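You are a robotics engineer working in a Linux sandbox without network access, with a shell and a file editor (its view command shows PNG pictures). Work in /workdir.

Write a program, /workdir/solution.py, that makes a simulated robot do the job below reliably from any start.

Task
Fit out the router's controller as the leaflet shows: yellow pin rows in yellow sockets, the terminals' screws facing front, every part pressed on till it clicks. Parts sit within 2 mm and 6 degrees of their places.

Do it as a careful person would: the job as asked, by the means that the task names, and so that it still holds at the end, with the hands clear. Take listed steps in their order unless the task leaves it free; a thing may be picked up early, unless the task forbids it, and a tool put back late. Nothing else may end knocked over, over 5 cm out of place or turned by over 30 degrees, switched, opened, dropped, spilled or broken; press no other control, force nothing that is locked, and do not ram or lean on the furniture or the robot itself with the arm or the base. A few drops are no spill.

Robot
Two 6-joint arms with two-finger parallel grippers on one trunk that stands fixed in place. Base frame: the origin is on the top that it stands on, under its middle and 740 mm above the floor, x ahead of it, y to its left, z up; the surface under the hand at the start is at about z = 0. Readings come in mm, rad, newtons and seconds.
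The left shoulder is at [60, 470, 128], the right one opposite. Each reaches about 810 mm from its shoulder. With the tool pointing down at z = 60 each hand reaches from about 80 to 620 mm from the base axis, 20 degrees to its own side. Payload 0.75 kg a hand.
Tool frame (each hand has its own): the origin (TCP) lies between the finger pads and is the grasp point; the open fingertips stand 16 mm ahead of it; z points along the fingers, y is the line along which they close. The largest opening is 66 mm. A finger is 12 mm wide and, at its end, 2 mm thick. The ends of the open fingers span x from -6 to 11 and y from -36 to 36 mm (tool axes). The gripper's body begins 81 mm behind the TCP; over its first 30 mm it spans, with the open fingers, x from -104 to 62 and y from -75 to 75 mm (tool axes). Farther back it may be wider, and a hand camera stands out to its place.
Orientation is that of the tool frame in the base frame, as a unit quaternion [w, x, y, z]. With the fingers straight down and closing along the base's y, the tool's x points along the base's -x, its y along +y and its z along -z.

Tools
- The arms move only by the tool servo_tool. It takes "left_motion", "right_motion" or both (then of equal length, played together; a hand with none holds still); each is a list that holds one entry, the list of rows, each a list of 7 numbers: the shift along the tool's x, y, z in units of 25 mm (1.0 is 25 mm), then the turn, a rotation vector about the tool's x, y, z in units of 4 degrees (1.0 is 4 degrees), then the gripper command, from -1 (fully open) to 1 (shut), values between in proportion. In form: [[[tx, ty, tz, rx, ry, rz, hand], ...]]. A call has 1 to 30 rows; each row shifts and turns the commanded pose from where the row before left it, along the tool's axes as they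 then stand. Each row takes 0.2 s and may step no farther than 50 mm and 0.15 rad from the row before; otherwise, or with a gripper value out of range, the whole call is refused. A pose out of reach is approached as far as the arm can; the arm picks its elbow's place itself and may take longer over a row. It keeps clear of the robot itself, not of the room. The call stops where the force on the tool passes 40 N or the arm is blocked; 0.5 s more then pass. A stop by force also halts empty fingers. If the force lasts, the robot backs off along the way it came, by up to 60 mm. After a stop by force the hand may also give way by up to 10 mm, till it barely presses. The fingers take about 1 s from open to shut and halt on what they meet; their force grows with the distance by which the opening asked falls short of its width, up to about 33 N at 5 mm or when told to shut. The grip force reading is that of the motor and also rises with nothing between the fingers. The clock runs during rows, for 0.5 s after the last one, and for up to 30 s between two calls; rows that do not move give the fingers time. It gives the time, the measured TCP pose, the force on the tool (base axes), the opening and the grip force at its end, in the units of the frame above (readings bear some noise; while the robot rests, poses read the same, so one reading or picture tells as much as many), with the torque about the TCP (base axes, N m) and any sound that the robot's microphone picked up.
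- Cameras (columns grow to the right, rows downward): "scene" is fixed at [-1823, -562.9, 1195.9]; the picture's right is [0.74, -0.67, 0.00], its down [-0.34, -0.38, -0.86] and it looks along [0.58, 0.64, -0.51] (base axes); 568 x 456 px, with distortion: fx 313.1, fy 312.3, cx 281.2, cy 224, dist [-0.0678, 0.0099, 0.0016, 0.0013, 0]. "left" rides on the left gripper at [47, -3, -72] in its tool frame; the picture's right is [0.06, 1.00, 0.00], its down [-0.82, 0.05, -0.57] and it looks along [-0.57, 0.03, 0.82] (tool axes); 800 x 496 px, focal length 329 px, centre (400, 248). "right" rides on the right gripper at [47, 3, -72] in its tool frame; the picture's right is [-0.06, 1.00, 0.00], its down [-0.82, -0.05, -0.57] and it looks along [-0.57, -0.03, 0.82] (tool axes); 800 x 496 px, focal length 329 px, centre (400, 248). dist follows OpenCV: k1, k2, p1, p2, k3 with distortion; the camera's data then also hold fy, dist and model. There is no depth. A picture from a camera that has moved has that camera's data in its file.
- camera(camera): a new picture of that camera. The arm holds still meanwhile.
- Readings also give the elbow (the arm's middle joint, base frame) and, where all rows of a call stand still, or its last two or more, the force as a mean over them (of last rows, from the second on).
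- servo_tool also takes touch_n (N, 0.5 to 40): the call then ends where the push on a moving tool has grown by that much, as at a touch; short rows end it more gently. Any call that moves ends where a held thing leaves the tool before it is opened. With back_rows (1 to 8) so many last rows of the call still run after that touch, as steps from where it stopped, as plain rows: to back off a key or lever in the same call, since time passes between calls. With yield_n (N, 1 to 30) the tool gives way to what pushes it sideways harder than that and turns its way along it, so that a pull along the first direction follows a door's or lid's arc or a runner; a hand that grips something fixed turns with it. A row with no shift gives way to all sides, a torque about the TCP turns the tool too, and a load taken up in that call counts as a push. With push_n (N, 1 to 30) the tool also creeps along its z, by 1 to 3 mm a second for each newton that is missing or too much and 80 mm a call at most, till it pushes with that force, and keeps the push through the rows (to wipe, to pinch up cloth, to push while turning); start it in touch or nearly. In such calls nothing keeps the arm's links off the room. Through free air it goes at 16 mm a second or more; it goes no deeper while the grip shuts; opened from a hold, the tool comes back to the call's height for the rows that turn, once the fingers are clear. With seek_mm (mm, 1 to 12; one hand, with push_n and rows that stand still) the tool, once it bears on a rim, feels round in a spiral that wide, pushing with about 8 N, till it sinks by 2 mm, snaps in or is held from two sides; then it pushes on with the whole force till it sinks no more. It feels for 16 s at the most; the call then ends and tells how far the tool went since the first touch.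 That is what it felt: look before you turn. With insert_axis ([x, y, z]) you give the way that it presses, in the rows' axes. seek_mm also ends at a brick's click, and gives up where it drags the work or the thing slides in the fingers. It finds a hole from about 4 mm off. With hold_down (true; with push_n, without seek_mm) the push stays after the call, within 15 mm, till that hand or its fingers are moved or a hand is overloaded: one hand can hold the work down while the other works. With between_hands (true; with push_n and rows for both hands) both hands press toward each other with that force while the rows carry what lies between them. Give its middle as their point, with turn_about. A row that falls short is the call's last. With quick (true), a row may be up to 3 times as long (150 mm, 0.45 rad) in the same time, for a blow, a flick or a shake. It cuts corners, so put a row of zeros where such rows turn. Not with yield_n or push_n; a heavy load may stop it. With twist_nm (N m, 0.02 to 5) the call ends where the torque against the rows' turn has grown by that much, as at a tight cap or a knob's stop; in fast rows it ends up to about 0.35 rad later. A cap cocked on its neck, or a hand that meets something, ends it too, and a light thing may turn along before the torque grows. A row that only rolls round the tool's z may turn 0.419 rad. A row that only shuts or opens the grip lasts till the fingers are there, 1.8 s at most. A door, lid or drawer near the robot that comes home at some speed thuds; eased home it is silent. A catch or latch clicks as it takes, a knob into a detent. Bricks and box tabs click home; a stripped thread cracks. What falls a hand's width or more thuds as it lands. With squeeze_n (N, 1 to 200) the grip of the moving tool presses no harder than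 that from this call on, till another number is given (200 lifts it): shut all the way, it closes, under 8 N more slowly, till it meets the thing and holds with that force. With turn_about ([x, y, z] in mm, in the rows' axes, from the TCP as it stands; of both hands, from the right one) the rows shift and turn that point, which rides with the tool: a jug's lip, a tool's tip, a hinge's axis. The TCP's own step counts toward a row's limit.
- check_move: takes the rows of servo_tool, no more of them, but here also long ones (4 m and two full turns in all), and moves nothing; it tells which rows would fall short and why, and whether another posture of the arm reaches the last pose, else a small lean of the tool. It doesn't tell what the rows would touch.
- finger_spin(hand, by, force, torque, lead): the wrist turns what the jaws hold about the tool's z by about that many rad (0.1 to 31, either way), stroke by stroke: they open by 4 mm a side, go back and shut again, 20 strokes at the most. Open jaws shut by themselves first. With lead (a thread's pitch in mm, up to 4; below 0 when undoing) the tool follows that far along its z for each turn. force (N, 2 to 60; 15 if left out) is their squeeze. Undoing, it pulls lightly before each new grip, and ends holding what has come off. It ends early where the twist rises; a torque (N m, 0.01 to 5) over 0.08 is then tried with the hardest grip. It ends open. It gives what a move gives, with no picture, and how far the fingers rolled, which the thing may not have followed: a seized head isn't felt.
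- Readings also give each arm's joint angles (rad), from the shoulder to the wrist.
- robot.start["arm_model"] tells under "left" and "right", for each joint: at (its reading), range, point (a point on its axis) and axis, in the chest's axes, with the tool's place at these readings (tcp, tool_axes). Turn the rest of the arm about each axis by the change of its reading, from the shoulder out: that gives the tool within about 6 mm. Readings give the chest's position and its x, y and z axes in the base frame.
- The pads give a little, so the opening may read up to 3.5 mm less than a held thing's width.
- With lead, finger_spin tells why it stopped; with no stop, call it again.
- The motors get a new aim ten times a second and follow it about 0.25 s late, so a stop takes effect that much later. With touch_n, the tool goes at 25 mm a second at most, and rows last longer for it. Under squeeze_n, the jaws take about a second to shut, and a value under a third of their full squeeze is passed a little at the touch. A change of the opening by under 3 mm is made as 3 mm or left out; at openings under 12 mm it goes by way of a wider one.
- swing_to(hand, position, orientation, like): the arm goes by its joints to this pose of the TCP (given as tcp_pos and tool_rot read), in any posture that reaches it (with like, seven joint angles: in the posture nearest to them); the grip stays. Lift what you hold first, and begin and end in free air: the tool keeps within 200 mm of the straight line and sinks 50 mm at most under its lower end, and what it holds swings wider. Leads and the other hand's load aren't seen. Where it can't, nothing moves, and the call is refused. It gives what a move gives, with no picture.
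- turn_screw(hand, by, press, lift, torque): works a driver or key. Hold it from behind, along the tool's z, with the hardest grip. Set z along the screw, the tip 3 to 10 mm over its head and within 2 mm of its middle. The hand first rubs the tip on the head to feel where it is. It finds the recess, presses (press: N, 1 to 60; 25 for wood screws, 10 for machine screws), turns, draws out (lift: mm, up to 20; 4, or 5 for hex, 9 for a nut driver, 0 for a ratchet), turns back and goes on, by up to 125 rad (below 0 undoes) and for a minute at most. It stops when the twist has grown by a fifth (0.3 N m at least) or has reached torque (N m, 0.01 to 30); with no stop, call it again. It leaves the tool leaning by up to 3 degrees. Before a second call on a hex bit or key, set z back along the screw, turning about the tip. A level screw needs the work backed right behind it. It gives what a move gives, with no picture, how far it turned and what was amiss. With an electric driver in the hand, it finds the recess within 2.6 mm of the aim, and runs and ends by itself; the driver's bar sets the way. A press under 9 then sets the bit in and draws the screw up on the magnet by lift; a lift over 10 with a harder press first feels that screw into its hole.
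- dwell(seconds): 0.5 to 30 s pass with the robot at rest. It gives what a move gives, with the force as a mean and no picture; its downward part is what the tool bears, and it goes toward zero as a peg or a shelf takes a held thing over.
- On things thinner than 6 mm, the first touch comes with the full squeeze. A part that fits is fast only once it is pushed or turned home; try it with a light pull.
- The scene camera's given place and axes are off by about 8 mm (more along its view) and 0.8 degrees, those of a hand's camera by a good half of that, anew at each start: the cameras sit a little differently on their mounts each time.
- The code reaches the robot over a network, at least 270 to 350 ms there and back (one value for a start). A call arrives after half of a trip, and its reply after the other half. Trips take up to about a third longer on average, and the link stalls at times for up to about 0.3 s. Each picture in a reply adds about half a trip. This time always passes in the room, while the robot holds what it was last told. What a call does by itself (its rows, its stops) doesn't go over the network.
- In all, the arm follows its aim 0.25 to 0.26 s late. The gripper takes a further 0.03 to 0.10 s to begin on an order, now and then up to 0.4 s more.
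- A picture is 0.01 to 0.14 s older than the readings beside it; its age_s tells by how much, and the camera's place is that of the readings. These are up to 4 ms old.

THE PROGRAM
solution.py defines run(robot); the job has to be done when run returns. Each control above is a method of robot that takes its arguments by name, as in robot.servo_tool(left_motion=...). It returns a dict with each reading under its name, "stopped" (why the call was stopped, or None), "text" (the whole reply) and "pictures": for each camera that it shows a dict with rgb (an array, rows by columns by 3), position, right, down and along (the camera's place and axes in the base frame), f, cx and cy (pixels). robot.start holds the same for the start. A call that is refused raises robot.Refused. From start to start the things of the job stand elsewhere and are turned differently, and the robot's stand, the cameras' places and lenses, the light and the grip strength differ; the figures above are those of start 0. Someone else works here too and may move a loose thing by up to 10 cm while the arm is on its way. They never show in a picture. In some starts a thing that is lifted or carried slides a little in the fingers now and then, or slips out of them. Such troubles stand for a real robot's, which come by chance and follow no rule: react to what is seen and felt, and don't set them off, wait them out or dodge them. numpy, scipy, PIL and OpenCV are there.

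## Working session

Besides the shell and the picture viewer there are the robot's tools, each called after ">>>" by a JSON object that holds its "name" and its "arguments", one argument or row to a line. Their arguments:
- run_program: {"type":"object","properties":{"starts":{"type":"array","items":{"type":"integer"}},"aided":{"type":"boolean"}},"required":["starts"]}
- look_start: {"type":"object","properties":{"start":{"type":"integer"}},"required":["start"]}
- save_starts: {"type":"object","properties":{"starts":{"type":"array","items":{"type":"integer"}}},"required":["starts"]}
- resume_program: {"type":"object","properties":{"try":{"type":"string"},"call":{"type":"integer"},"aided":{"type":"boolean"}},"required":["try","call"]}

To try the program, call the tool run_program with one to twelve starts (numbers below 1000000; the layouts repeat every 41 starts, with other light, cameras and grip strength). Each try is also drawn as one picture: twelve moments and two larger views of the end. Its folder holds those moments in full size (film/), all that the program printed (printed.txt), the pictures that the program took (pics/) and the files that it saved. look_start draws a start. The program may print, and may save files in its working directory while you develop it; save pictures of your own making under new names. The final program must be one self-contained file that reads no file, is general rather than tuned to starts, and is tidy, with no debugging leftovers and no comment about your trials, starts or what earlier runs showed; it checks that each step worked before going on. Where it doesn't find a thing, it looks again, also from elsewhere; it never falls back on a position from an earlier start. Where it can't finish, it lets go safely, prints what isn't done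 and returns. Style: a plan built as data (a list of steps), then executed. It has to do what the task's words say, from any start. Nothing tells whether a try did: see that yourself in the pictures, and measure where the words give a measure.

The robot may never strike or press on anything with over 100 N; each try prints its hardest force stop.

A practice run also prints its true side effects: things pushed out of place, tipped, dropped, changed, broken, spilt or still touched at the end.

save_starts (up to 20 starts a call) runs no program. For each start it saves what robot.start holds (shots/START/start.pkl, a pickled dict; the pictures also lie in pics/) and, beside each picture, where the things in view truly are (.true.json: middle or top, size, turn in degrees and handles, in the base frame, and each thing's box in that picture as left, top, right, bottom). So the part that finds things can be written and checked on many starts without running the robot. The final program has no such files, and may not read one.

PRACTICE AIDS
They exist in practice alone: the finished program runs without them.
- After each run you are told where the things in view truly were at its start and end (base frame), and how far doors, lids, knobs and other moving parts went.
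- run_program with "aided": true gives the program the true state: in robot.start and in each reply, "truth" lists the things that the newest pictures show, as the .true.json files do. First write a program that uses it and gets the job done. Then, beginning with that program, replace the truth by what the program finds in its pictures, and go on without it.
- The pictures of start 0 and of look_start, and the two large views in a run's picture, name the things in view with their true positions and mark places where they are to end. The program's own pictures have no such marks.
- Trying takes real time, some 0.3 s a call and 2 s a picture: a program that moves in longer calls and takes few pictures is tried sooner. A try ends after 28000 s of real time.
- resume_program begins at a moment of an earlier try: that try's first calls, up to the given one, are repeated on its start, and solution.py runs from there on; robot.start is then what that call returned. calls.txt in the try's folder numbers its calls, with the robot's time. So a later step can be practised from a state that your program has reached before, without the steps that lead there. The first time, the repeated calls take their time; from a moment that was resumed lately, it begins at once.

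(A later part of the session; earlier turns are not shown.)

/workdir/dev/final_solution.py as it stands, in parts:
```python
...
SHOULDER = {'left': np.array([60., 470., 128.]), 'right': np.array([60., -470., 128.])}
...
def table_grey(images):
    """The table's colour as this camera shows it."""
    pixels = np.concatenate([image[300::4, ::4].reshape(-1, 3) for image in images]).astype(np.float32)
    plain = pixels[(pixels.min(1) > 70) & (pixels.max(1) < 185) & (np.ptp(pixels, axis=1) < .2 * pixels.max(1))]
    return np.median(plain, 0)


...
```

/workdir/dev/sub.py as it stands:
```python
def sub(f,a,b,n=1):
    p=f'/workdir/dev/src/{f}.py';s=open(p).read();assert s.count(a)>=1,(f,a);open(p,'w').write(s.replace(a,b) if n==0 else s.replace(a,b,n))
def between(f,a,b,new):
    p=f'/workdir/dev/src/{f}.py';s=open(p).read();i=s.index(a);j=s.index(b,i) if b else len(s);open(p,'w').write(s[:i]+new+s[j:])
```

>>> {"name": "run_program", "arguments": {
  "starts": [37,38,39,40,205,412]
}}

```text
start 37: the program ran to its end; ended at 1379 s after 574 calls; force stops 0; side effects: none; picture: runs/047_start37/film.png
truly, at the start (base frame, mm): stepper driver middle [372.0, 143.0, 17.0], turned 86.0 degrees; stepper driver middle [427.0, 129.0, 11.0], turned -12.0 degrees; processor module middle [421.0, -29.0, 8.0], turned -165.0 degrees; relay middle [324.0, 184.0, 18.0], turned 14.0 degrees; fuse middle [490.0, 222.0, 2.0], turned -24.0 degrees; motor terminal middle [377.0, 207.0, 21.0], turned -63.0 degrees; motor terminal middle [288.0, 157.0, 21.0], turned -91.0 degrees; power terminal middle [270.0, 117.0, 21.0], turned -90.0 degrees; cover middle [214.0, -277.0, 8.0], turned -64.0 degrees; fan middle [396.0, -243.0, 14.0], turned -102.0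 degrees; speed knob middle [344.0, -180.0, 9.0], turned 47.0 degrees; controller leaflet middle [599.0, -110.0, 133.0], turned -84.0 degrees
truly, at the end (base frame, mm): processor module middle [312.0, -42.0, 21.0], turned -90.0 degrees; relay middle [312.0, 16.0, 24.0], turned 90.0 degrees; fuse middle [312.0, -91.0, 21.0], turned -90.0 degrees; motor terminal middle [267.0, 18.0, 22.0], turned -90.0 degrees; motor terminal middle [267.0, -70.0, 22.0], turned -90.0 degrees; motor terminal middle [267.0, -26.0, 22.0], turned -89.0 degrees; power terminal middle [267.0, -116.0, 22.0], turned -90.0 degrees; cover middle [333.0, -50.0, 50.0], turned -90.0 degrees; fan middle [333.0, -50.0, 59.0], turned -89.0 degrees; speed knob middle [312.0, -124.0, 55.0], turned -35.0 degrees; rest button middle [275.0, -608.0, 21.0], turned -90.0 degrees; stop pin middle [330.0, -608.0, 26.0], turned -90.0 degrees; heel post middle [385.0, -630.0, 31.0], turned -90.0 degrees; rest button middle [275.0, -660.0, 21.0], turned -90.0 degrees; stop pin middle [330.0, -660.0, 26.0], turned -90.0 degrees; heel post middle [385.0, -690.0, 31.0], turned -90.0 degrees
Done: look the table over.
Done: fit the stepper drivers.
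Done: fit the processor module.
Done: fit the relay.
Done: fit the fuse.
Done: fit the motor terminals.
Done: fit the power terminal.
Done: check the parts on the board.
Done: fit the cover.
Done: fit the fan.
Backing off: the knob is not where it was.
Done: fit the speed knob.

start 38: the program ran to its end; ended at 1308 s after 553 calls; force stops 0; side effects: none; picture: runs/047_start38/film.png
truly, at the start (base frame, mm): stepper driver middle [315.0, 203.0, 17.0], turned 42.0 degrees; stepper driver middle [316.0, 298.0, 17.0], turned -143.0 degrees; stepper driver middle [290.0, 81.0, 17.0], turned 104.0 degrees; processor module middle [171.0, 44.0, 8.0], turned -99.0 degrees; relay middle [305.0, 124.0, 8.0], turned -172.0 degrees; fuse middle [386.0, 122.0, 2.0], turned 106.0 degrees; motor terminal middle [300.0, 248.0, 21.0], turned -78.0 degrees; cover middle [169.0, -247.0, 8.0], turned 173.0 degrees; fan middle [349.0, -176.0, 14.0], turned -155.0 degrees; speed knob middle [313.0, -310.0, 9.0], turned -158.0 degrees; controller leaflet middle [543.0, 53.0, 133.0], turned -91.0 degrees
truly, at the end (base frame, mm): processor module middle [262.0, 8.0, 20.0], turned -90.0 degrees; relay middle [262.0, 66.0, 24.0], turned 90.0 degrees; fuse middle [262.0, -41.0, 21.0], turned -90.0 degrees; motor terminal middle [217.0, 24.0, 22.0], turned -89.0 degrees; motor terminal middle [217.0, -20.0, 22.0], turned -88.0 degrees; motor terminal middle [217.0, 68.0, 22.0], turned -88.0 degrees; power terminal middle [217.0, -66.0, 22.0], turned -89.0 degrees; cover middle [283.0, 0.0, 50.0], turned -90.0 degrees; fan middle [283.0, 0.0, 59.0], turned -90.0 degrees; stop pin middle [280.0, -558.0, 26.0], turned -90.0 degrees; rest button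 middle [225.0, -558.0, 21.0], turned -90.0 degrees; heel post middle [335.0, -580.0, 31.0], turned -90.0 degrees; stop pin middle [280.0, -610.0, 26.0], turned -90.0 degrees; rest button middle [225.0, -610.0, 21.0], turned -90.0 degrees; heel post middle [335.0, -640.0, 31.0], turned -90.0 degrees; stop pin middle [280.0, -662.0, 26.0], turned -90.0 degrees
Done: look the table over.
Backing off: the driver is not where it was.
Done: fit the stepper drivers.
Done: fit the processor module.
Done: fit the relay.
Done: fit the fuse.
Done: fit the motor terminals.
Done: fit the power terminal.
Done: check the parts on the board.
Done: fit the cover.
Done: fit the fan.
Done: fit the speed knob.

start 39: the program ran to its end; ended at 1286 s after 554 calls; force stops 0; side effects: none; picture: runs/047_start39/film.png
truly, at the start (base frame, mm): stepper driver middle [393.0, 248.0, 11.0], turned -79.0 degrees; processor module middle [4.0, 142.0, 8.0], turned -160.0 degrees; relay middle [371.0, 78.0, 8.0], turned 44.0 degrees; motor terminal middle [318.0, 234.0, 21.0], turned -103.0 degrees; cover middle [120.0, -204.0, 8.0], turned 34.0 degrees; fan middle [370.0, -54.0, 14.0], turned 92.0 degrees; speed knob middle [454.0, -288.0, 9.0], turned 119.0 degrees; controller leaflet middle [536.0, 35.0, 133.0], turned -93.0 degrees
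truly, at the end (base frame, mm): processor module middle [262.0, 9.0, 20.0], turned -90.0 degrees; relay middle [262.0, 66.0, 24.0], turned -88.0 degrees; fuse middle [262.0, -42.0, 21.0], turned -87.0 degrees; motor terminal middle [217.0, 68.0, 22.0], turned -89.0 degrees; motor terminal middle [217.0, -20.0, 22.0], turned -89.0 degrees; motor terminal middle [217.0, 24.0, 22.0], turned -89.0 degrees; power terminal middle [217.0, -66.0, 22.0], turned -89.0 degrees; cover middle [283.0, 0.0, 50.0], turned -90.0 degrees; fan middle [283.0, 0.0, 59.0], turned 91.0 degrees; speed knob middle [262.0, -74.0, 55.0], turned 131.0 degrees; stop pin middle [280.0, -558.0, 26.0], turned -90.0 degrees; rest button middle [225.0, -558.0, 21.0], turned -90.0 degrees; heel post middle [335.0, -580.0, 31.0], turned -90.0 degrees; stop pin middle [280.0, -610.0, 26.0], turned -90.0 degrees; rest button middle [225.0, -610.0, 21.0], turned -90.0 degrees; heel post middle [335.0, -640.0, 31.0], turned -90.0 degrees
Done: look the table over.
Done: fit the stepper drivers.
Done: fit the processor module.
Done: fit the relay.
Done: fit the fuse.
Done: fit the motor terminals.
Done: fit the power terminal.
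Done: check the parts on the board.
Done: fit the cover.
Done: fit the fan.
Done: fit the speed knob.

start 40: the program ran to its end; ended at 1527 s after 663 calls; force stops 0; side effects: none; picture: runs/047_start40/film.png
truly, at the start (base frame, mm): stepper driver middle [249.0, 325.0, 11.0], turned -59.0 degrees; stepper driver middle [373.0, 291.0, 7.0], turned -163.0 degrees; stepper driver middle [430.0, -53.0, 11.0], turned 164.0 degrees; relay middle [428.0, 65.0, 8.0], turned -130.0 degrees; fuse middle [364.0, -219.0, 2.0], turned -39.0 degrees; motor terminal middle [319.0, 151.0, 21.0], turned -109.0 degrees; motor terminal middle [328.0, 243.0, 21.0], turned -86.0 degrees; motor terminal middle [309.0, 200.0, 16.0], turned -15.0 degrees; power terminal middle [281.0, 66.0, 8.0], turned 147.0 degrees; cover middle [254.0, -371.0, 8.0], turned 12.0 degrees; fan middle [103.0, -176.0, 14.0], turned 112.0 degrees; speed knob middle [455.0, -321.0, 9.0], turned 161.0 degrees; controller leaflet middle [611.0, -47.0, 133.0], turned -93.0 degrees
truly, at the end (base frame, mm): processor module middle [312.0, -42.0, 20.0], turned -90.0 degrees; relay middle [312.0, 16.0, 24.0], turned -88.0 degrees; fuse middle [312.0, -90.0, 21.0], turned 91.0 degrees; motor terminal middle [267.0, -26.0, 22.0], turned -89.0 degrees; motor terminal middle [267.0, -70.0, 22.0], turned -89.0 degrees; motor terminal middle [267.0, 18.0, 22.0], turned -90.0 degrees; power terminal middle [267.0, -116.0, 22.0], turned -89.0 degrees; cover middle [333.0, -50.0, 50.0], turned -90.0 degrees; fan middle [333.0, -50.0, 59.0], turned 91.0 degrees; speed knob middle [312.0, -124.0, 55.0], turned 142.0 degrees; rest button middle [275.0, -608.0, 21.0], turned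 -90.0 degrees; stop pin middle [330.0, -608.0, 26.0], turned -90.0 degrees; heel post middle [385.0, -630.0, 31.0], turned -90.0 degrees; rest button middle [275.0, -660.0, 21.0], turned -90.0 degrees; stop pin middle [330.0, -660.0, 26.0], turned -90.0 degrees; heel post middle [385.0, -690.0, 31.0], turned -90.0 degrees
Done: look the table over.
Done: fit the stepper drivers.
Done: fit the processor module.
Done: fit the relay.
Done: fit the fuse.
Done: fit the motor terminals.
Done: fit the power terminal.
Done: check the parts on the board.
Done: fit the cover.
Done: fit the fan.
Done: fit the speed knob.

start 205: the program ran to its end; ended at 1374 s after 596 calls; force stops 0; side effects: none; picture: runs/047_start205/film.png
truly, at the start (base frame, mm): stepper driver middle [301.0, 189.0, 17.0], turned 155.0 degrees; stepper driver middle [213.0, 148.0, 17.0], turned -86.0 degrees; stepper driver middle [348.0, 289.0, 11.0], turned 14.0 degrees; fuse middle [324.0, -64.0, 2.0], turned -171.0 degrees; motor terminal middle [244.0, 231.0, 16.0], turned 140.0 degrees; motor terminal middle [275.0, 127.0, 21.0], turned -53.0 degrees; cover middle [237.0, -287.0, 8.0], turned 105.0 degrees; fan middle [80.0, -313.0, 14.0], turned 92.0 degrees; controller leaflet middle [488.0, -112.0, 133.0], turned -101.0 degrees
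truly, at the end (base frame, mm): stepper driver middle [250.0, -50.0, 23.0], turned -90.0 degrees; stepper driver middle [251.0, -96.0, 23.0], turned -89.0 degrees; stepper driver middle [251.0, -4.0, 23.0], turned -89.0 degrees; cover middle [233.0, -50.0, 50.0], turned -90.0 degrees; fan middle [233.0, -50.0, 59.0], turned 1.0 degrees; stop pin middle [230.0, -608.0, 26.0], turned -90.0 degrees; heel post middle [285.0, -630.0, 31.0], turned -90.0 degrees; stop pin middle [230.0, -660.0, 26.0], turned -90.0 degrees; heel post middle [285.0, -690.0, 31.0], turned -90.0 degrees; controller leaflet middle [488.0, -112.0, 133.0], turned -101.0 degrees; stop pin middle [230.0, -712.0, 26.0], turned -90.0 degrees
Done: look the table over.
Done: fit the stepper drivers.
Done: fit the processor module.
Done: fit the relay.
Done: fit the fuse.
Done: fit the motor terminals.
Done: fit the power terminal.
Done: check the parts on the board.
Done: fit the cover.
Done: fit the fan.
Done: fit the speed knob.

start 412: the program ran to its end; ended at 4539 s after 1122 calls; force stops 2, the hardest at 54 N; side effects: none; picture: runs/047_start412/film.png
truly, at the start (base frame, mm): stepper driver middle [303.0, 145.0, 17.0], turned 0.0 degrees; stepper driver middle [375.0, 198.0, 7.0], turned 176.0 degrees; stepper driver middle [395.0, 157.0, 11.0], turned -150.0 degrees; motor terminal middle [303.0, 105.0, 21.0], turned -83.0 degrees; cover middle [223.0, -286.0, 8.0], turned 7.0 degrees; fan middle [396.0, -263.0, 14.0], turned 132.0 degrees; controller leaflet middle [560.0, -71.0, 133.0], turned -88.0 degrees
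truly, at the end (base frame, mm): stepper driver middle [301.0, -54.0, 23.0], turned -90.0 degrees; stepper driver middle [301.0, -100.0, 23.0], turned 90.0 degrees; stepper driver middle [395.0, 157.0, 11.0], turned -150.0 degrees; relay middle [178.0, -118.0, 8.0], turned -36.0 degrees; motor terminal middle [257.0, 193.0, 21.0], turned -65.0 degrees; motor terminal middle [231.0, 137.0, 21.0], turned -60.0 degrees; cover middle [223.0, -286.0, 8.0], turned 7.0 degrees; fan middle [396.0, -263.0, 14.0], turned 132.0 degrees; speed knob middle [439.0, -369.0, 9.0], turned 159.0 degrees; stop pin middle [280.0, -658.0, 26.0], turned -90.0 degrees; rest button middle [225.0, -658.0, 21.0], turned -90.0 degrees; heel post middle [335.0, -680.0, 31.0], turned -90.0 degrees; stop pin middle [280.0, -710.0, 26.0], turned -90.0 degrees; rest button middle [225.0, -710.0, 21.0], turned -90.0 degrees; heel post middle [335.0, -740.0, 31.0], turned -90.0 degrees
it was.
Backing off: the driver is not where it was.
Backing off: the driver is not where it was.
Backing off: the driver is not where it was.
Backing off: the driver is not where it was.
Backing off: the grip on the driver is not right.
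Backing off: the driver is not as expected.
Backing off: the driver is not as expected.
Backing off: the driver is not as expected.
Backing off: the driver is not as expected.
While backing off, the left arm was held up.
Backing off: the left arm was held up.
Backing off: the driver is not where it was.
Backing off: the driver is not where it was.
Backing off: the driver is not where it was.
Backing off: the driver is not where it was.
Backing off: the driver is not where it was.
Backing off: the driver is not where it was.
Backing off: the driver is not where it was.
Backing off: the driver is not where it was.
Backing off: the driver is not where it was.
Backing off: the driver is not where it was.
Backing off: the driver is not where it was.
Backing off: the driver is not where it was.
Backing off: the driver is not where it was.
Backing off: the driver is not where it was.
Backing off: the driver is not where it was.
Backing off: the driver is not where it was.
Backing off: the driver is not where it was.
Backing off: the driver is not as expected.
Backing off: the driver is not where it was.
Backing off: the driver is not as expected.
Backing off: the driver is not where it was.
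Backing off: the driver is not where it was.
Backing off: the driver is not where it was.
Backing off: the driver is not where it was.
Backing off: the driver is not where it was.
Backing off: the driver is not where it was.
Backing off: the driver is not where it was.
Backing off: the left arm was held up.
Backing off: the driver is not where it was.
Backing off: the driver is not where it was.
Backing off: the driver is not where it was.
Backing off: the driver is not where it was.
Backing off: the right arm was held up.
Backing off: the driver is not where it was.
Backing off: the driver is not where it was.
Backing off: the driver is not where it was.
Backing off: the driver is not where it was.
Backing off: the driver is not where it was.
Backing off: the driver is not where it was.
Giving up: the driver could not be fitted.
Not done: fit the stepper drivers, fit the processor module, fit the relay, fit the fuse, fit the motor terminals, fit the power terminal, check the parts on the board, fit the cover, fit the fan, fit the speed knob.
```

```bash
cd /workdir/dev; uniq -c ../runs/047_start412/printed.txt | head -30; ls ../runs/047_start412/pics | wc -l; cat t98.py | cut -c1-250; python3 t98.py 047_start412 0 40 4
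```

```text
      1 Done: look the table over.
      5 Backing off: the driver is not where it was.
      1 Backing off: the driver is not as expected.
      3 Backing off: the driver is not where it was.
      1 Backing off: the right arm was held up.
     14 Backing off: the driver is not where it was.
      1 Backing off: the grip on the driver is not right.
      4 Backing off: the driver is not as expected.
      1 While backing off, the left arm was held up.
      1 Backing off: the left arm was held up.
     17 Backing off: the driver is not where it was.
      1 Backing off: the driver is not as expected.
      1 Backing off: the driver is not where it was.
      1 Backing off: the driver is not as expected.
      7 Backing off: the driver is not where it was.
      1 Backing off: the left arm was held up.
      4 Backing off: the driver is not where it was.
      1 Backing off: the right arm was held up.
      6 Backing off: the driver is not where it was.
      1 Giving up: the driver could not be fitted.
      1 Not done: fit the stepper drivers, fit the processor module, fit the relay, fit the fuse, fit the motor terminals, fit the power terminal, check the parts on the board, fit the cover, fit the fan, fit the speed knob.
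864
# t98.py run from to : contact sheet of the try's own pictures between two calls
import sys,glob,cv2,numpy as np
from lv import tile
d='/workdir/runs/'+sys.argv[1];a,b=map(int,sys.argv[2:4]);cols=int(sys.argv[4]) if len(sys.argv)>4 else 5
C=[l.split() for l in open(d+'/calls.txt')];C=[(int(c[0]),c[1]) for c in C if c[3]=='camera']
F=sorted((f for f in glob.glob(d+'/pics/*.png') if '/000_' not in f),key=lambda f:int(f.split('/')[-1].split('_')[0]))[-len(C):]
ims=[]
for (c,t),f in zip(C,F):
    if a<=c<=b:
        w=1560//cols;im=cv2.resize(cv2.imread(f)[::-1,::-1][60:460,150:650],(w,w*4//5),interpolation=cv2.INTER_AREA);cv2.putText(im,f'{c} {f.split("_")[-1][0]}',(4,16),0,.55,(0,255,255),2);ims.append(im)
cv2.imwrite('/tmp/v/o.png',tile(ims,cols));print(len(ims))
15
```

View /tmp/v/o.png

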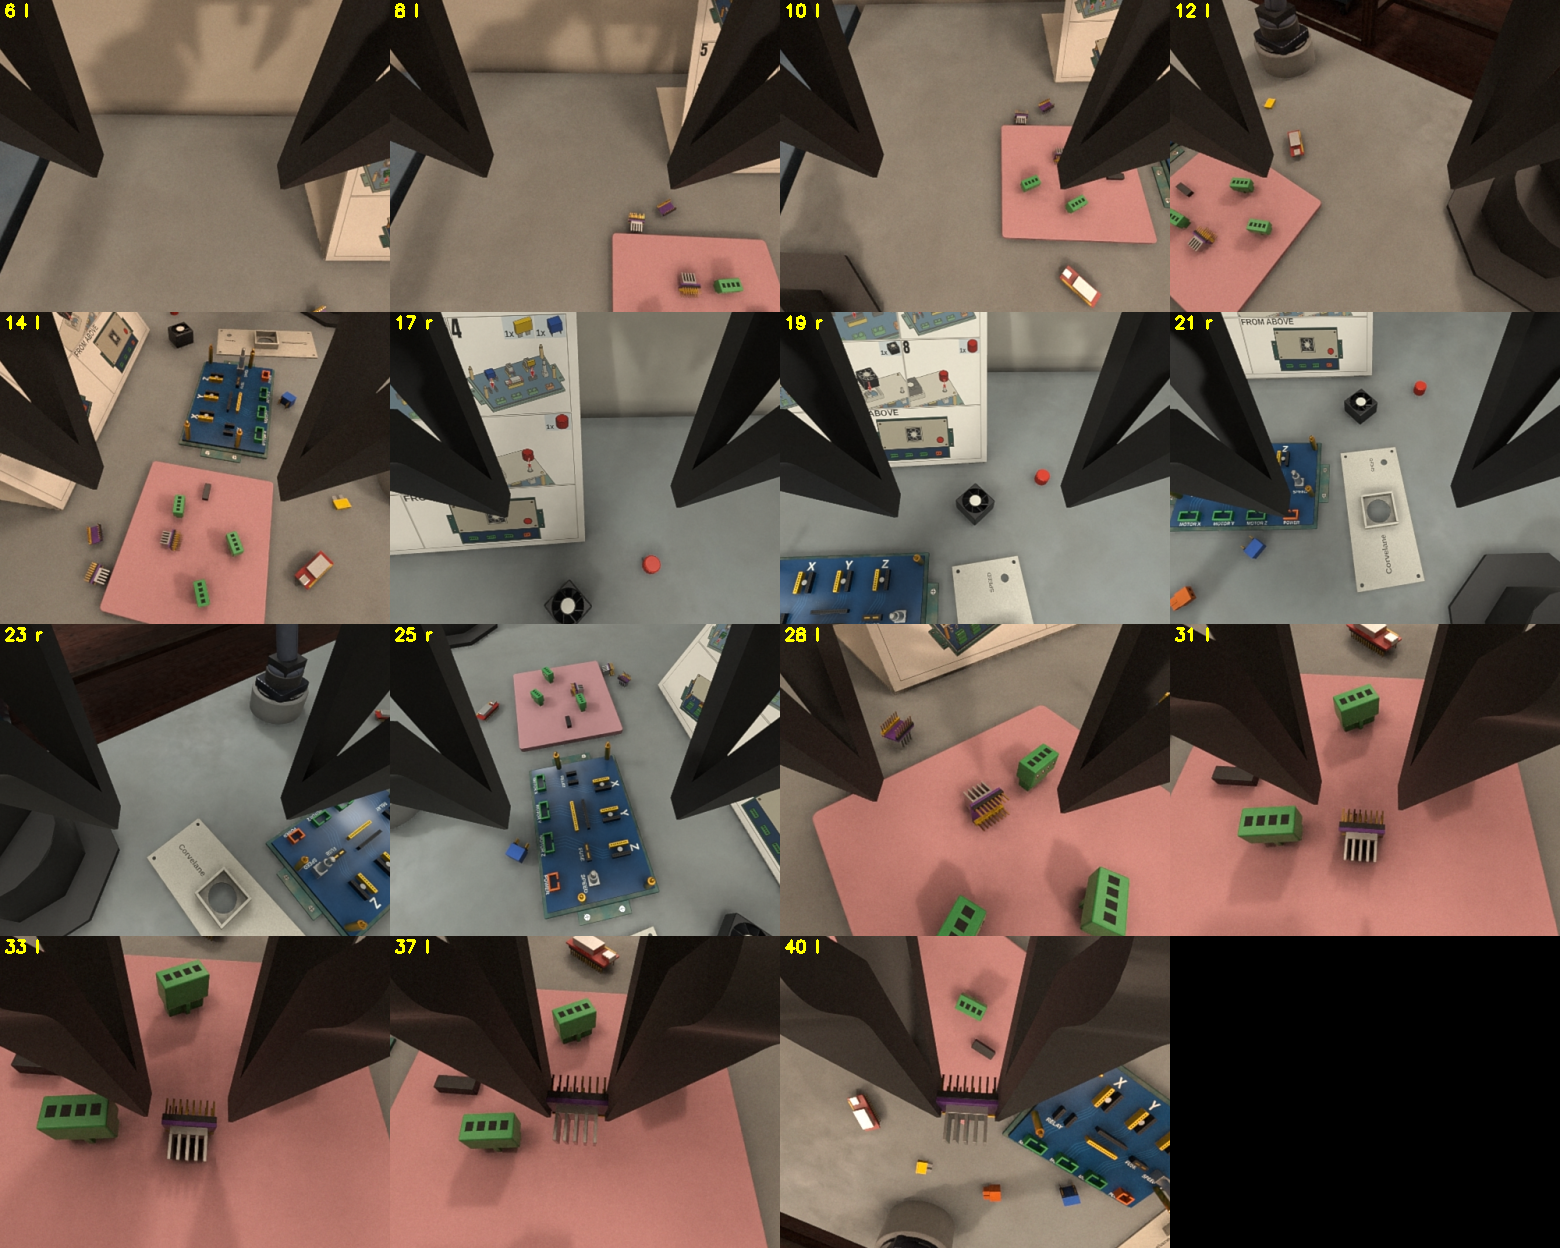

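```bash
cd /workdir/dev; cat src/c_vision.py | sed -n 1,163p; cat t100.py | cut -c1-250
```

```text
# ---------------------------------------------------------------- pictures (turned upright, fingers at the top)

FOCAL, CENTRE, WIDTH, HEIGHT = 329.2, np.array([399.5, 247.5]), 800, 496


def project(points):
    return points[..., :2] / np.maximum(points[..., 2:], 1e-3) * FOCAL + CENTRE


def sight_lines(pixels):
    return np.concatenate([(pixels - CENTRE) / FOCAL, np.ones(pixels.shape[:-1] + (1,))], -1)


def in_frame(pixels, border=6):
    return (np.abs(pixels - CENTRE) < CENTRE - border).all(-1)


def sample(image, pixels, how=cv2.INTER_LINEAR):
    grid = pixels.astype(np.float32)
    return cv2.remap(image, grid[..., 0], grid[..., 1], how, borderMode=cv2.BORDER_REPLICATE)


def camera_pose(picture):
    axes = np.array([-np.asarray(picture['right']), -np.asarray(picture['down']), picture['along']]).T
    return pose(square_up(axes), picture['position'])


def table_grey(images):
    """The table's colour as this camera shows it."""
    pixels = np.concatenate([image[300::4, ::4].reshape(-1, 3) for image in images]).astype(np.float32)
    plain = pixels[(pixels.min(1) > 70) & (pixels.max(1) < 185) & (np.ptp(pixels, axis=1) < .2 * pixels.max(1))]
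    return np.median(plain, 0)


def spread(mm, deg):
    """Covariance of a pose from its standard deviations along and about the axes."""
    return np.diag(np.r_[np.ones(3) * mm, np.radians(np.ones(3) * deg)] ** 2)


def nudge(T, x, about):
    """T shifted by x[:3] and turned by x[3:] about a point, all in the outer frame."""
    R = rot(x[3:])
    return pose(R, about + x[:3] - R @ about) @ T


def offset(T, origin, point):
    """The nudge that takes the pose origin to T, about a point of the thing."""
    return np.r_[apply(T, point) - apply(origin, point), rotvec(T[:3, :3] @ origin[:3, :3].T)]


def visible_edges(shape, T, camera, blockers, clear=1.8):
    """The shape's edge points that a camera can see, with the materials on their two sides."""
    V = inv(camera) @ T
    back = inv(V)
    eye = back[:3, 3]
    P, tangent, owner = shape.outline(eye)
    C = apply(V, P)
    at = project(C)
    run = project(apply(V, P + .1 * tangent)) - at
    ok = (C[:, 2] > 20) & in_frame(at) & (norm(run) * C[:, 2] / FOCAL > .025)
    ok[ok] = shape.cast(eye, sight_lines(at[ok]) @ back[:3, :3].T)[0] > C[ok, 2] - .4
    ok[ok] = ~blockers.hide(camera[:3, 3], apply(T, P[ok]))
    P, at, owner, normal = P[ok], at[ok], owner[ok], unit(run[ok])[:, ::-1] * [-1, 1]
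    probes = at + np.array([-clear, -.3, .3, clear])[:, None, None] * normal
    depth, piece, face = (a.reshape(4, -1) for a in shape.cast(eye, sight_lines(probes.reshape(-1, 2)) @ back[:3, :3].T))
    depth, material = np.minimum(depth, 1e5), shape.material[piece]
    same = (material[1:] == material[:-1]) & ((piece[1:3] < 0).any(0) | (
        (face[1:] == face[:-1]) & (np.abs(np.diff(depth, axis=0)) < [[8], [1.5], [8]])))
    ok = same[0] & ~same[1] & same[2] & (piece[1:3] == owner).any(0) & (material[1:3] != MATERIAL['pins']).all(0)
    return P[ok], at[ok], normal[ok], material[1:3, ok], owner[ok]


def find_edges(image, at, normal, sides, reach):
    """Look along each normal for the step between the two materials: where it is, and how sure that is."""
    offsets = np.arange(-reach - 2, reach + 2.01, .5)
    line = at[:, None] + offsets[:, None] * normal[:, None]
    along = (normal[:, ::-1] * [1, -1])[:, None]
    profile = sum(sample(image, line + k * along, cv2.INTER_CUBIC) for k in (-1, 0, 1)) / 3
    slope = norm(profile[:, 2:] - profile[:, :-2])
    a, b, c = slope[:, 1:-3], slope[:, 2:-2], slope[:, 3:-1]
    index = colour_index(profile)
    belief = 1
    for own, other, colours in ((sides[0], sides[1], index[:, :-6]), (sides[1], sides[0], index[:, 6:])):
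        belief = belief * np.where(own[:, None] >= 0, .1 + .9 * SUITS[own[:, None], colours],
                                   1 - .6 * SUITS[other[:, None], colours])
    score = ((b > a) & (b >= c)) * np.sqrt(np.minimum(b, 30)) * belief * np.exp(-(offsets[3:-3] / reach) ** 2)
    best = np.arange(len(at)), score.argmax(1)
    a, b, c = a[best], b[best], c[best]
    found = offsets[3:-3][best[1]] + np.clip(.25 * (a - c) / np.minimum(a - 2 * b + c, -1e-6), -.5, .5)
    return at + found[:, None] * normal, np.clip((b - 3) / 9, 0, 1) * belief[best] ** .4 * (score[best] > 0)


def edge_gradient(points, normal, camera):
    """How far each edge point moves along its normal in the picture as it moves in space."""
    C = apply(inv(camera), points)
    return np.c_[normal, -(normal * C[:, :2]).sum(1) / C[:, 2]] * (FOCAL / C[:, 2:]) @ camera[:3, :3].T


def fit(shape, T, covariance, image, camera, blockers, plain, reaches, start=None):
    """Lay the shape's edges on the picture's, given a prior pose: new pose, covariance and share of edges met.

    Its outline counts by the weights in plain, which are low where something of the same colour lies behind it.
    """
    prior, stiffness, quality = T, np.linalg.inv(covariance), 0.
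    T = T if start is None else start
    H, view = stiffness, inv(camera)
    for reach in reaches:
        P, at, normal, sides, _ = visible_edges(shape, T, camera, blockers)
        if len(P) < 12:
            return prior, covariance, 0.
        target, sure = find_edges(image, at, normal, sides, reach)
        worth = np.where((sides < 0).any(0), plain[at[:, 1].astype(int), at[:, 0].astype(int)], 1)
        for _ in range(3):
            W, middle = apply(T, P), apply(T, shape.middle)
            miss = ((target - project(apply(view, W))) * normal).sum(1)
            g = edge_gradient(W, normal, camera)
            J = np.c_[g, np.cross(W - middle, g)]
            weight = worth * sure / (1 + (miss / (.25 * reach)) ** 2) * 3 / reach
            H = stiffness + J.T @ (J * weight[:, None])
            T = nudge(T, np.linalg.solve(H, J.T @ (weight * miss) - stiffness @ offset(T, prior, shape.middle)), middle)
        quality = float(worth @ (np.minimum(2 * sure, 1) * (np.abs(miss) < .8)) / (worth.sum() + 5))
    return T, np.linalg.inv(H), quality


def fit_fingers(image, mount, opening):
    """Where the camera sits on the hand, from the outline of the fingers: pose, covariance and share of edges met."""
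    grey = image.mean(2)
    dark = cv2.morphologyEx((grey < 72).astype(np.uint8), cv2.MORPH_OPEN, np.ones((3, 3), np.uint8))
    _, labels, stats, _ = cv2.connectedComponentsWithStats(dark)
    rows, columns = np.nonzero((stats[labels, cv2.CC_STAT_AREA] > 8000) & (dark > 0))
    corners = finger_corners(opening, back=-15.)
    tips, lines = corners[:, 7], []
    for tip in tips:
        side = np.sign(project(apply(inv(mount), tip))[0] - CENTRE[0])
        own = (columns - CENTRE[0]) * side > 0
        if not own.any():
            return mount, spread(6, .5), 0.
        i = np.argmax(np.where(own, rows - .35 * side * columns, -1e9))
        lines.append(unit(mount[:3, :3] @ sight_lines(np.array([columns[i], rows[i]], float))))
    across = [EYE - np.outer(d, d) for d in lines]
    prior, stiffness = mount, np.linalg.inv(spread(8, .5))
    mount = pose(mount, np.linalg.solve(sum(across), sum(A @ tip for A, tip in zip(across, tips))))
    share = np.linspace(.12, .88, 16)[:, None]
    edges = [(c[i], c[j], c.mean(0)) for c in corners for i, j in ((4, 0), (4, 6), (7, 3))]
    P = np.concatenate([a + share * (b - a) for a, b, _ in edges])
    ahead, inside = (np.repeat(x, len(share), 0) for x in ([b - a for a, b, _ in edges], [m for _, _, m in edges]))
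    sides = np.tile([[MATERIAL['black']], [-1]], len(P))
    for reach in (10, 7, 4, 3, 2, 2):
        at, view = project(apply(inv(mount), P)), inv(mount)
        normal = unit(project(apply(view, P + .01 * ahead)) - at)[:, ::-1] * [-1, 1]
        normal *= np.sign((normal * (at - project(apply(view, inside)))).sum(1))[:, None]
        target, sure = find_edges(image, at, normal, sides, reach)
        for _ in range(3):
            miss = ((target - project(apply(inv(mount), P))) * normal).sum(1)
            g = -edge_gradient(P, normal, mount)
            J = np.c_[g, np.cross(P - mount[:3, 3], g)]
            weight = sure / (1 + (miss / (.25 * reach)) ** 2)
            H = stiffness + J.T @ (J * weight[:, None])
            x = np.linalg.solve(H, J.T @ (weight * miss) - stiffness @ offset(mount, prior, np.zeros(3)))
            mount = nudge(mount, x, mount[:3, 3])
    return mount, np.linalg.inv(H), float(np.mean((sure > .3) & (np.abs(miss) < 1)))
# replay a final-build try's survey from its pictures; then the later pictures' fuse sightings
from ov import *
import json
def DEBUG(tag,shot,**k):
    if tag=='own' and VERB: print('   own',{a:round(float(b),2) for a,b in k.items()})
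import dv; dv.DEBUG=DEBUG; VERB=0
d='/workdir/runs/'+sys.argv[1]+'/pics/'
def load_pic(f):
    p=json.load(open(f[:-4]+'.json'));p['rgb']=cv2.imread(f)[:,:,::-1];return p
c=pickle.loads(next(iter(pickle.load(open('/workdir/runs/041_start27/snaps.pkl','rb')).values())))
M={s:c['arms'][s]['mount'] for s in SHOULDER}
F=sorted((f for f in glob.glob(d+'*.png') if '/000_' not in f),key=lambda f:int(f.split('/')[-1].split('_')[0]))
def mk(f):
    side=f[:-4].split('_')[-1];p=load_pic(f);return Shot(side,inverse(side,camera_pose(p)@inv(M[side])),66.,p['rgb'][::-1,::-1])
shots=[mk(f) for f in F[:10]];sc=Scene()
for side in SHOULDER:
    ss=[s for s in shots if s.side==side];sc.greys[side]=table_grey([s.rgb for s in ss])
    for s in ss: s.develop(sc.greys[side])
    sc.mounts[side]=fit_fingers(np.max([s.image for s in ss],0),M[side],66.)[0]
sc.calibrate(shots);sc.find_leaflet(shots)
for s in shots:
    sc.notice(s);print([(p.centre.round().tolist(),round(p.trust,2)) for p in sc.parts if p.kind.name=='fuse'])
print(sc.fixture('board')[:3,3],[(p.kind.name[:3],p.centre.round().tolist(),round(p.trust,2)) for p in sc.parts])
pickle.dump(sc,open('/tmp/sc27.pkl','wb')) if 0 else None
for f in F[10:10+int(sys.argv[2])]:
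    s=mk(f);s.develop(sc.greys[s.side]);sc.place(s)
    at=apply(sc.fixture('board'),np.array([34,52.35,14.]))
    if in_frame(s.pixels(at[None]))[0]:
        seen=sc.locate(KINDS['fuse'],s,at,None,4);body=s.covered(apply(seen.T,KINDS['fuse'].hull[0]));m=sc.board_mask(s,KINDS['fuse'],sc.fixture('board'))
        raw=Sighting(KINDS['fuse'],s,seen.T,spread(.1,.1))
        print(f.split('/')[-1],'dist',round(seen.distance),'trust %.2f raw %.2f free %.2f'%(seen.trust,raw.trust,(body&~m).sum()/body.sum()),apply(seen.T,KINDS['fuse'].shape.middle).round())
```

```bash
cd /workdir/dev; export OMP_NUM_THREADS=1 OPENBLAS_NUM_THREADS=1; cat src/e_find.py; cat > t111.py <<'E'
from ov import *
for dd in sorted(glob.glob('/workdir/runs/04[0-7]_*')):
    F=sorted((f for f in glob.glob(dd+'/pics/*.png') if '/000_' not in f),key=lambda f:int(f.split('/')[-1].split('_')[0]))[:10]
    if len(F)<10: continue
    txt=dd[-12:]
    for side in SHOULDER:
        I=[cv2.imread(f)[::-1,::-1,::-1] for f in F if side in f]
        if len(I)!=5: continue
        g=table_grey(I);m=np.median(np.concatenate([i[300::4,::4].reshape(-1,3) for i in I]),0)
        txt+=f' | {side[0]} {g} sat {np.ptp(g)/g.max():.2f} median {m}'
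    print(txt)
E
python3 t111.py
```

```text
# ---------------------------------------------------------------- finding things in a picture

BURNT = 245


class Shot:
    """A picture from one hand's camera, with that arm's joint readings."""

    def __init__(self, side, q, opening, rgb):
        self.side, self.q, self.opening, self.rgb = side, q, opening, rgb
        self.glare = (rgb.max(2) > BURNT) & (rgb.min(2) > 125)
        self.image = self.index = self.tool = self.camera = self.bodies = self.hidden = None
        self.plain = np.ones((HEIGHT, WIDTH), np.float32)

    def develop(self, grey):
        """Take out the camera's colour cast, and give back the red that is burnt out on bright yellow things."""
        image = self.rgb.astype(np.float32) * (128 / grey).astype(np.float32)
        image[..., 0] = np.maximum(image[..., 0], (1.25 * image[..., 1] - .25 * image[..., 2]) * (self.rgb[..., 0] > BURNT))
        self.image = cv2.GaussianBlur(image, (0, 0), .6)
        self.index = colour_index(self.image)

    def place(self, tool, mount, others=NOTHING):
        """Set where the picture was taken from, and which bodies besides the fingers stand in the view."""
        self.tool, self.camera = tool, tool @ mount
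        self.bodies = np.concatenate([apply(tool, finger_outline(self.opening)), others])
        self.hidden = self.covered(self.bodies, 1).astype(np.uint8)

    def fit(self, shape, T, covariance, reaches, others=NOTHING, start=None):
        return fit(shape, T, covariance, self.image, self.camera, Solids(np.concatenate([self.bodies, others])),
                   self.plain, reaches, start)

    def pixels(self, points):
        return project(apply(inv(self.camera), points))

    def ground(self, pixels, height):
        """Where the sight lines through these pixels meet a level plane."""
        rays = sight_lines(np.asarray(pixels, float)) @ self.camera[:3, :3].T
        return self.camera[:3, 3] + rays * (height - self.camera[2, 3]) / np.minimum(rays[..., 2:], -.05)

    def covered(self, corners, grow=0):
        """Mask of the pixels that these bodies cover."""
        mask = np.zeros((HEIGHT, WIDTH), np.uint8)
        for body in apply(inv(self.camera), np.reshape(corners, (-1, 8, 3))):
            front, behind = body[body[:, 2] > 3], body[body[:, 2] <= 3]
            if len(front):
                cuts = [a + (b - a) * (a[2] - 3) / (a[2] - b[2]) for a in front for b in behind]
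                outline = np.clip(project(np.array([*front, *cuts])), -2e4, 2e4).round().astype(np.int32)
                cv2.fillConvexPoly(mask, cv2.convexHull(outline), 1)
        return cv2.dilate(mask, np.ones((2 * grow + 1, 2 * grow + 1), np.uint8)) > 0


def find_plate(shots, suits, size, height, turns, near=-100., far=700.):
    """The best place for a level rectangle of one colour: its pose on the table, and how well it matches."""
    pitch, corner = 4., np.array([-100., -600.])
    grid = np.stack(np.meshgrid(np.arange(200), np.arange(300), indexing='ij'), -1) * pitch + corner
    total, count = 0, 0
    for shot in shots:
        points = apply(inv(shot.camera), np.dstack([grid, np.full(grid.shape[:2], height)]))
        at = project(points)
        seen = in_frame(at) & (points[..., 2] > 20) & (sample(shot.hidden, at, cv2.INTER_NEAREST) == 0)
        total, count = total + (2 * sample(cv2.blur(suits[shot.index], (3, 3)), at) - 1) * seen, count + seen
    plan = (total / np.maximum(count, 1)).astype(np.float32)
    reach = int(norm(np.array(size)) / 2 / pitch) + 6
    cells = np.stack(np.meshgrid(*[np.arange(-reach, reach + 1)] * 2, indexing='ij'), -1) * pitch
    best = (-1., None)
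    for turn in turns:
        outside = (np.abs(cells @ rz(turn)[:2, :2]) - np.array(size) / 2).max(2)
        inner, ring = outside < 0, (outside > 0) & (outside < 20)
        score = cv2.filter2D(plan, -1, (inner * 1. - ring) / (inner.sum() + ring.sum()), borderType=cv2.BORDER_CONSTANT)
        score[(grid[..., 0] < near) | (grid[..., 0] > far)] = -.5
        cell = np.unravel_index(score.argmax(), score.shape)
        if score[cell] > best[0]:
            best = (float(score[cell]), pose(rz(turn), (*grid[cell], 0)))
    return best[::-1]
/040_start26 | l [130. 130. 124.] sat 0.05 median [129. 127. 122.] | r [147. 147. 143.] sat 0.03 median [145. 144. 139.]
/040_start27 | l [125. 127. 125.] sat 0.02 median [122. 123. 122.] | r [137. 141. 144.] sat 0.05 median [130. 133. 136.]
/040_start28 | l [123. 119. 107.] sat 0.13 median [123. 118. 106.] | r [114. 116. 108.] sat 0.07 median [110. 110. 102.]
/040_start29 | l [131. 120. 109.] sat 0.17 median [128. 117. 107.] | r [141. 138. 128.] sat 0.09 median [138. 134. 123.]
/040_start30 | l [121. 129. 130.] sat 0.07 median [118. 124. 127.] | r [115. 120. 118.] sat 0.04 median [112. 116. 114.]
/040_start31 | l [126. 130. 124.] sat 0.05 median [124. 126. 122.] | r [108. 107. 100.] sat 0.07 median [102. 100.  94.]
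/041_start27 | l [125. 127. 125.] sat 0.02 median [123. 123. 122.] | r [137. 141. 144.] sat 0.05 median [130. 133. 135.]
/041_start28 | l [123. 119. 107.] sat 0.13 median [123. 118. 106.] | r [114. 116. 108.] sat 0.07 median [110. 110. 102.]
/041_start29 | l [131. 120. 109.] sat 0.17 median [128. 117. 107.] | r [141. 138. 128.] sat 0.09 median [138. 134. 123.]
/041_start31 | l [126. 130. 124.] sat 0.05 median [124. 126. 122.] | r [108. 107. 101.] sat 0.06 median [102. 100.  94.]
/041_start55 | l [149. 147. 139.] sat 0.07 median [149. 146. 137.] | r [142. 142. 138.] sat 0.03 median [140. 139. 134.]
/041_start62 | l [123. 126. 126.] sat 0.02 median [122. 123. 124.] | r [111. 112. 110.] sat 0.02 median [108. 108. 104.]
/042_start31 | l [126. 130. 124.] sat 0.05 median [124. 126. 122.] | r [108. 107. 101.] sat 0.06 median [102. 100.  94.]
/042_start67 | l [129. 129. 124.] sat 0.04 median [127. 125. 121.] | r [114. 111. 105.] sat 0.08 median [110. 107. 100.]
/042_start68 | l [127. 128. 124.] sat 0.03 median [125. 125. 121.] | r [108. 119. 119.] sat 0.09 median [102. 112. 112.]
/042_start69 | l [126. 128. 121.] sat 0.05 median [126. 127. 121.] | r [119. 127. 125.] sat 0.06 median [116. 124. 122.]
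/042_start70 | l [122. 123. 117.] sat 0.05 median [120. 120. 115.] | r [97. 99. 96.] sat 0.03 median [93. 94. 90.]
/042_start72 | l [118. 116. 107.] sat 0.09 median [117. 115. 106.] | r [118. 116. 107.] sat 0.09 median [113. 110. 102.]
043_start110 | l [144. 149. 150.] sat 0.04 median [144. 148. 149.] | r [131. 130. 129.] sat 0.02 median [129. 128. 126.]
043_start111 | l [119. 125. 126.] sat 0.06 median [117. 122. 123.] | r [114. 120. 118.] sat 0.05 median [110. 115. 111.]
/043_start31 | l [126. 130. 124.] sat 0.05 median [124. 127. 122.] | r [108. 107. 100.] sat 0.07 median [102. 100.  94.]
/043_start69 | l [126. 128. 121.] sat 0.05 median [126. 127. 121.] | r [116. 124. 122.] sat 0.06 median [114. 121. 119.]
/043_start70 | l [122. 123. 117.] sat 0.05 median [120. 120. 115.] | r [97. 99. 96.] sat 0.03 median [93. 94. 90.]
/043_start71 | l [150. 152. 148.] sat 0.03 median [147. 148. 145.] | r [130. 126. 120.] sat 0.08 median [128. 122. 115.]
/044_start32 | l [120. 127. 124.] sat 0.06 median [119. 125. 123.] | r [111. 114. 108.] sat 0.05 median [104. 106. 101.]
/044_start33 | l [125. 122. 112.] sat 0.10 median [125. 121. 111.] | r [121. 116. 107.] sat 0.12 median [116. 111. 101.]
/044_start34 | l [109. 111. 113.] sat 0.04 median [105. 106. 109.] | r [129. 127. 125.] sat 0.03 median [126. 123. 121.]
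/044_start35 | l [122. 123. 117.] sat 0.05 median [118. 118. 113.] | r [135. 136. 129.] sat 0.05 median [131. 133. 124.]
/044_start36 | l [138. 140. 132.] sat 0.06 median [136. 137. 130.] | r [128. 140. 138.] sat 0.09 median [125. 136. 135.]
/045_start33 | l [125. 122. 112.] sat 0.10 median [125. 121. 111.] | r [121. 117. 107.] sat 0.12 median [117. 111. 101.]
/045_start35 | l [122. 123. 117.] sat 0.05 median [118. 118. 113.] | r [135. 136. 129.] sat 0.05 median [131. 133. 124.]
/045_start36 | l [138. 140. 132.] sat 0.06 median [136. 137. 130.] | r [129. 140. 138.] sat 0.08 median [125. 136. 135.]
/045_start74 | l [129. 131. 127.] sat 0.03 median [127. 128. 126.] | r [111. 117. 119.] sat 0.07 median [107.  112.5 113. ]
/045_start76 | l [136. 143. 140.] sat 0.05 median [136. 142. 139.] | r [132. 138. 135.] sat 0.04 median [130. 137. 132.]
/045_start77 | l [142. 145. 146.] sat 0.03 median [141. 142. 145.] | r [119. 120. 119.] sat 0.01 median [116. 116. 115.]
/046_start33
047_start205 | l [149. 158. 161.] sat 0.07 median [148. 157. 161.] | r [152. 157. 151.] sat 0.04 median [155. 159. 153.]
/047_start37 | l [153. 146. 133.] sat 0.13 median [152. 144. 131.] | r [125. 126. 123.] sat 0.02 median [120. 121. 117.]
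/047_start38 | l [125. 127. 119.] sat 0.06 median [125. 125. 117.] | r [116. 118. 109.] sat 0.08 median [111. 113. 104.]
/047_start39 | l [117. 117. 109.] sat 0.07 median [117. 115. 107.] | r [123. 128. 121.] sat 0.05 median [120. 124. 117.]
/047_start40 | l [126. 133. 132.] sat 0.05 median [124. 130. 130.] | r [116. 120. 118.] sat 0.03 median [111. 115. 113.]
047_start412 | l [102. 105. 104.] sat 0.03 median [137. 121. 105.] | r [131. 133. 125.] sat 0.06 median [128. 129. 122.]
```

```bash
cd /workdir/dev; export OMP_NUM_THREADS=1 OPENBLAS_NUM_THREADS=1; python3 t111.py > /tmp/g_old.txt; cat > ed_tmp.py <<'E'
from sub import *
between('c_vision','def table_grey','def spread','''def table_grey(images):
    """The table's colour as this camera shows it; the table fills most of the view below the fingers."""
    pixels = np.concatenate([image[300::4, ::4].reshape(-1, 3) for image in images]).astype(np.float32)
    grey = np.median(pixels, 0)
    for tint in (.2, .12):
        share = pixels / grey
        grey = np.median(pixels[(share.min(1) > .57) & (share.max(1) < 1.48) & (np.ptp(share, axis=1) < tint)], 0)
    return grey


''')
E
python3 ed_tmp.py; python3 t111.py > /tmp/g_new.txt; paste <(sed -E 's/ sat [^|]*//g' /tmp/g_old.txt) <(sed -E 's/ sat [^|]*//g; s/^[^|]*//' /tmp/g_new.txt) | awk 'NR%2==0 || /412/'
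```

```text
/040_start27 | l [125. 127. 125.]| r [137. 141. 144.]	| l [125. 127. 125.]| r [137. 142. 145.]
/040_start29 | l [131. 120. 109.]| r [141. 138. 128.]	| l [131. 120. 108.]| r [143. 139. 130.]
/040_start31 | l [126. 130. 124.]| r [108. 107. 100.]	| l [126. 130. 124.]| r [105. 104.  97.]
/041_start28 | l [123. 119. 107.]| r [114. 116. 108.]	| l [123. 119. 107.]| r [111. 112. 105.]
/041_start31 | l [126. 130. 124.]| r [108. 107. 101.]	| l [126. 130. 124.]| r [105. 104.  98.]
/041_start62 | l [123. 126. 126.]| r [111. 112. 110.]	| l [123. 126. 126.]| r [109. 110. 108.]
/042_start67 | l [129. 129. 124.]| r [114. 111. 105.]	| l [129. 129. 124.]| r [112. 110. 104.]
/042_start69 | l [126. 128. 121.]| r [119. 127. 125.]	| l [126. 128. 121.]| r [117. 125. 123.]
/042_start72 | l [118. 116. 107.]| r [118. 116. 107.]	| l [119. 117. 106.]| r [116. 115. 106.]
043_start111 | l [119. 125. 126.]| r [114. 120. 118.]	| l [119. 125. 126.]| r [113. 119. 117.]
/043_start69 | l [126. 128. 121.]| r [116. 124. 122.]	| l [126. 128. 121.]| r [114. 122. 120.]
/043_start71 | l [150. 152. 148.]| r [130. 126. 120.]	| l [152. 154. 150.]| r [130. 125. 120.]
/044_start33 | l [125. 122. 112.]| r [121. 116. 107.]	| l [125. 123. 112.]| r [121. 116. 106.]
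/044_start35 | l [122. 123. 117.]| r [135. 136. 129.]	| l [122. 122. 117.]| r [140. 141. 132.]
/045_start33 | l [125. 122. 112.]| r [121. 117. 107.]	| l [125. 122. 112.]| r [121. 116. 106.]
/045_start36 | l [138. 140. 132.]| r [129. 140. 138.]	| l [138. 140. 132.]| r [127. 139. 138.]
/045_start76 | l [136. 143. 140.]| r [132. 138. 135.]	| l [137. 144. 141.]| r [131. 138. 134.]
/046_start33	
/047_start37 | l [153. 146. 133.]| r [125. 126. 123.]	| l [155. 147. 134.]| r [124. 125. 122.]
/047_start39 | l [117. 117. 109.]| r [123. 128. 121.]	| l [116. 115. 106.]| r [122. 127. 120.]
047_start412 | l [102. 105. 104.]| r [131. 133. 125.]	| l [139. 124. 106.]| r [131. 133. 125.]
```

>>> {"name": "save_starts", "arguments": {
  "starts": [1000,1001,1002,1003,1004,1005,1006,1007,1008,1009,1010,1011,1012,1013,1014,1015,1016,1017,1018,1019]
}}

```text
shots/1000: start.pkl, pics/000_scene.true.json, pics/000_right.true.json, pics/000_left.true.json
shots/1001: start.pkl, pics/000_scene.true.json, pics/000_right.true.json, pics/000_left.true.json
shots/1002: start.pkl, pics/000_scene.true.json, pics/000_right.true.json, pics/000_left.true.json
shots/1003: start.pkl, pics/000_scene.true.json, pics/000_right.true.json, pics/000_left.true.json
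shots/1004: start.pkl, pics/000_scene.true.json, pics/000_right.true.json, pics/000_left.true.json
shots/1005: start.pkl, pics/000_scene.true.json, pics/000_right.true.json, pics/000_left.true.json
shots/1006: start.pkl, pics/000_scene.true.json, pics/000_right.true.json, pics/000_left.true.json
shots/1007: start.pkl, pics/000_scene.true.json, pics/000_right.true.json, pics/000_left.true.json
shots/1008: start.pkl, pics/000_scene.true.json, pics/000_right.true.json, pics/000_left.true.json
shots/1009: start.pkl, pics/000_scene.true.json, pics/000_right.true.json, pics/000_left.true.json
shots/1010: start.pkl, pics/000_scene.true.json, pics/000_right.true.json, pics/000_left.true.json
shots/1011: start.pkl, pics/000_scene.true.json, pics/000_right.true.json, pics/000_left.true.json
shots/1012: start.pkl, pics/000_scene.true.json, pics/000_right.true.json, pics/000_left.true.json
shots/1013: start.pkl, pics/000_scene.true.json, pics/000_right.true.json, pics/000_left.true.json
shots/1014: start.pkl, pics/000_scene.true.json, pics/000_right.true.json, pics/000_left.true.json
shots/1015: start.pkl, pics/000_scene.true.json, pics/000_right.true.json, pics/000_left.true.json
shots/1016: start.pkl, pics/000_scene.true.json, pics/000_right.true.json, pics/000_left.true.json
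shots/1017: start.pkl, pics/000_scene.true.json, pics/000_right.true.json, pics/000_left.true.json
shots/1018: start.pkl, pics/000_scene.true.json, pics/000_right.true.json, pics/000_left.true.json
shots/1019: start.pkl, pics/000_scene.true.json, pics/000_right.true.json, pics/000_left.true.json
```

>>> {"name": "save_starts", "arguments": {
  "starts": [1020,1021,1022,1023,1024,1025,1026,1027,1028,1029,1030,1031,1032,1033,1034,1035,1036,1037,1038,1039]
}}

```text
shots/1020: start.pkl, pics/000_scene.true.json, pics/000_right.true.json, pics/000_left.true.json
shots/1021: start.pkl, pics/000_scene.true.json, pics/000_right.true.json, pics/000_left.true.json
shots/1022: start.pkl, pics/000_scene.true.json, pics/000_right.true.json, pics/000_left.true.json
shots/1023: start.pkl, pics/000_scene.true.json, pics/000_right.true.json, pics/000_left.true.json
shots/1024: start.pkl, pics/000_scene.true.json, pics/000_right.true.json, pics/000_left.true.json
shots/1025: start.pkl, pics/000_scene.true.json, pics/000_right.true.json, pics/000_left.true.json
shots/1026: start.pkl, pics/000_scene.true.json, pics/000_right.true.json, pics/000_left.true.json
shots/1027: start.pkl, pics/000_scene.true.json, pics/000_right.true.json, pics/000_left.true.json
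shots/1028: start.pkl, pics/000_scene.true.json, pics/000_right.true.json, pics/000_left.true.json
shots/1029: start.pkl, pics/000_scene.true.json, pics/000_right.true.json, pics/000_left.true.json
shots/1030: start.pkl, pics/000_scene.true.json, pics/000_right.true.json, pics/000_left.true.json
shots/1031: start.pkl, pics/000_scene.true.json, pics/000_right.true.json, pics/000_left.true.json
shots/1032: start.pkl, pics/000_scene.true.json, pics/000_right.true.json, pics/000_left.true.json
shots/1033: start.pkl, pics/000_scene.true.json, pics/000_right.true.json, pics/000_left.true.json
shots/1034: start.pkl, pics/000_scene.true.json, pics/000_right.true.json, pics/000_left.true.json
shots/1035: start.pkl, pics/000_scene.true.json, pics/000_right.true.json, pics/000_left.true.json
shots/1036: start.pkl, pics/000_scene.true.json, pics/000_right.true.json, pics/000_left.true.json
shots/1037: start.pkl, pics/000_scene.true.json, pics/000_right.true.json, pics/000_left.true.json
shots/1038: start.pkl, pics/000_scene.true.json, pics/000_right.true.json, pics/000_left.true.json
shots/1039: start.pkl, pics/000_scene.true.json, pics/000_right.true.json, pics/000_left.true.json
```

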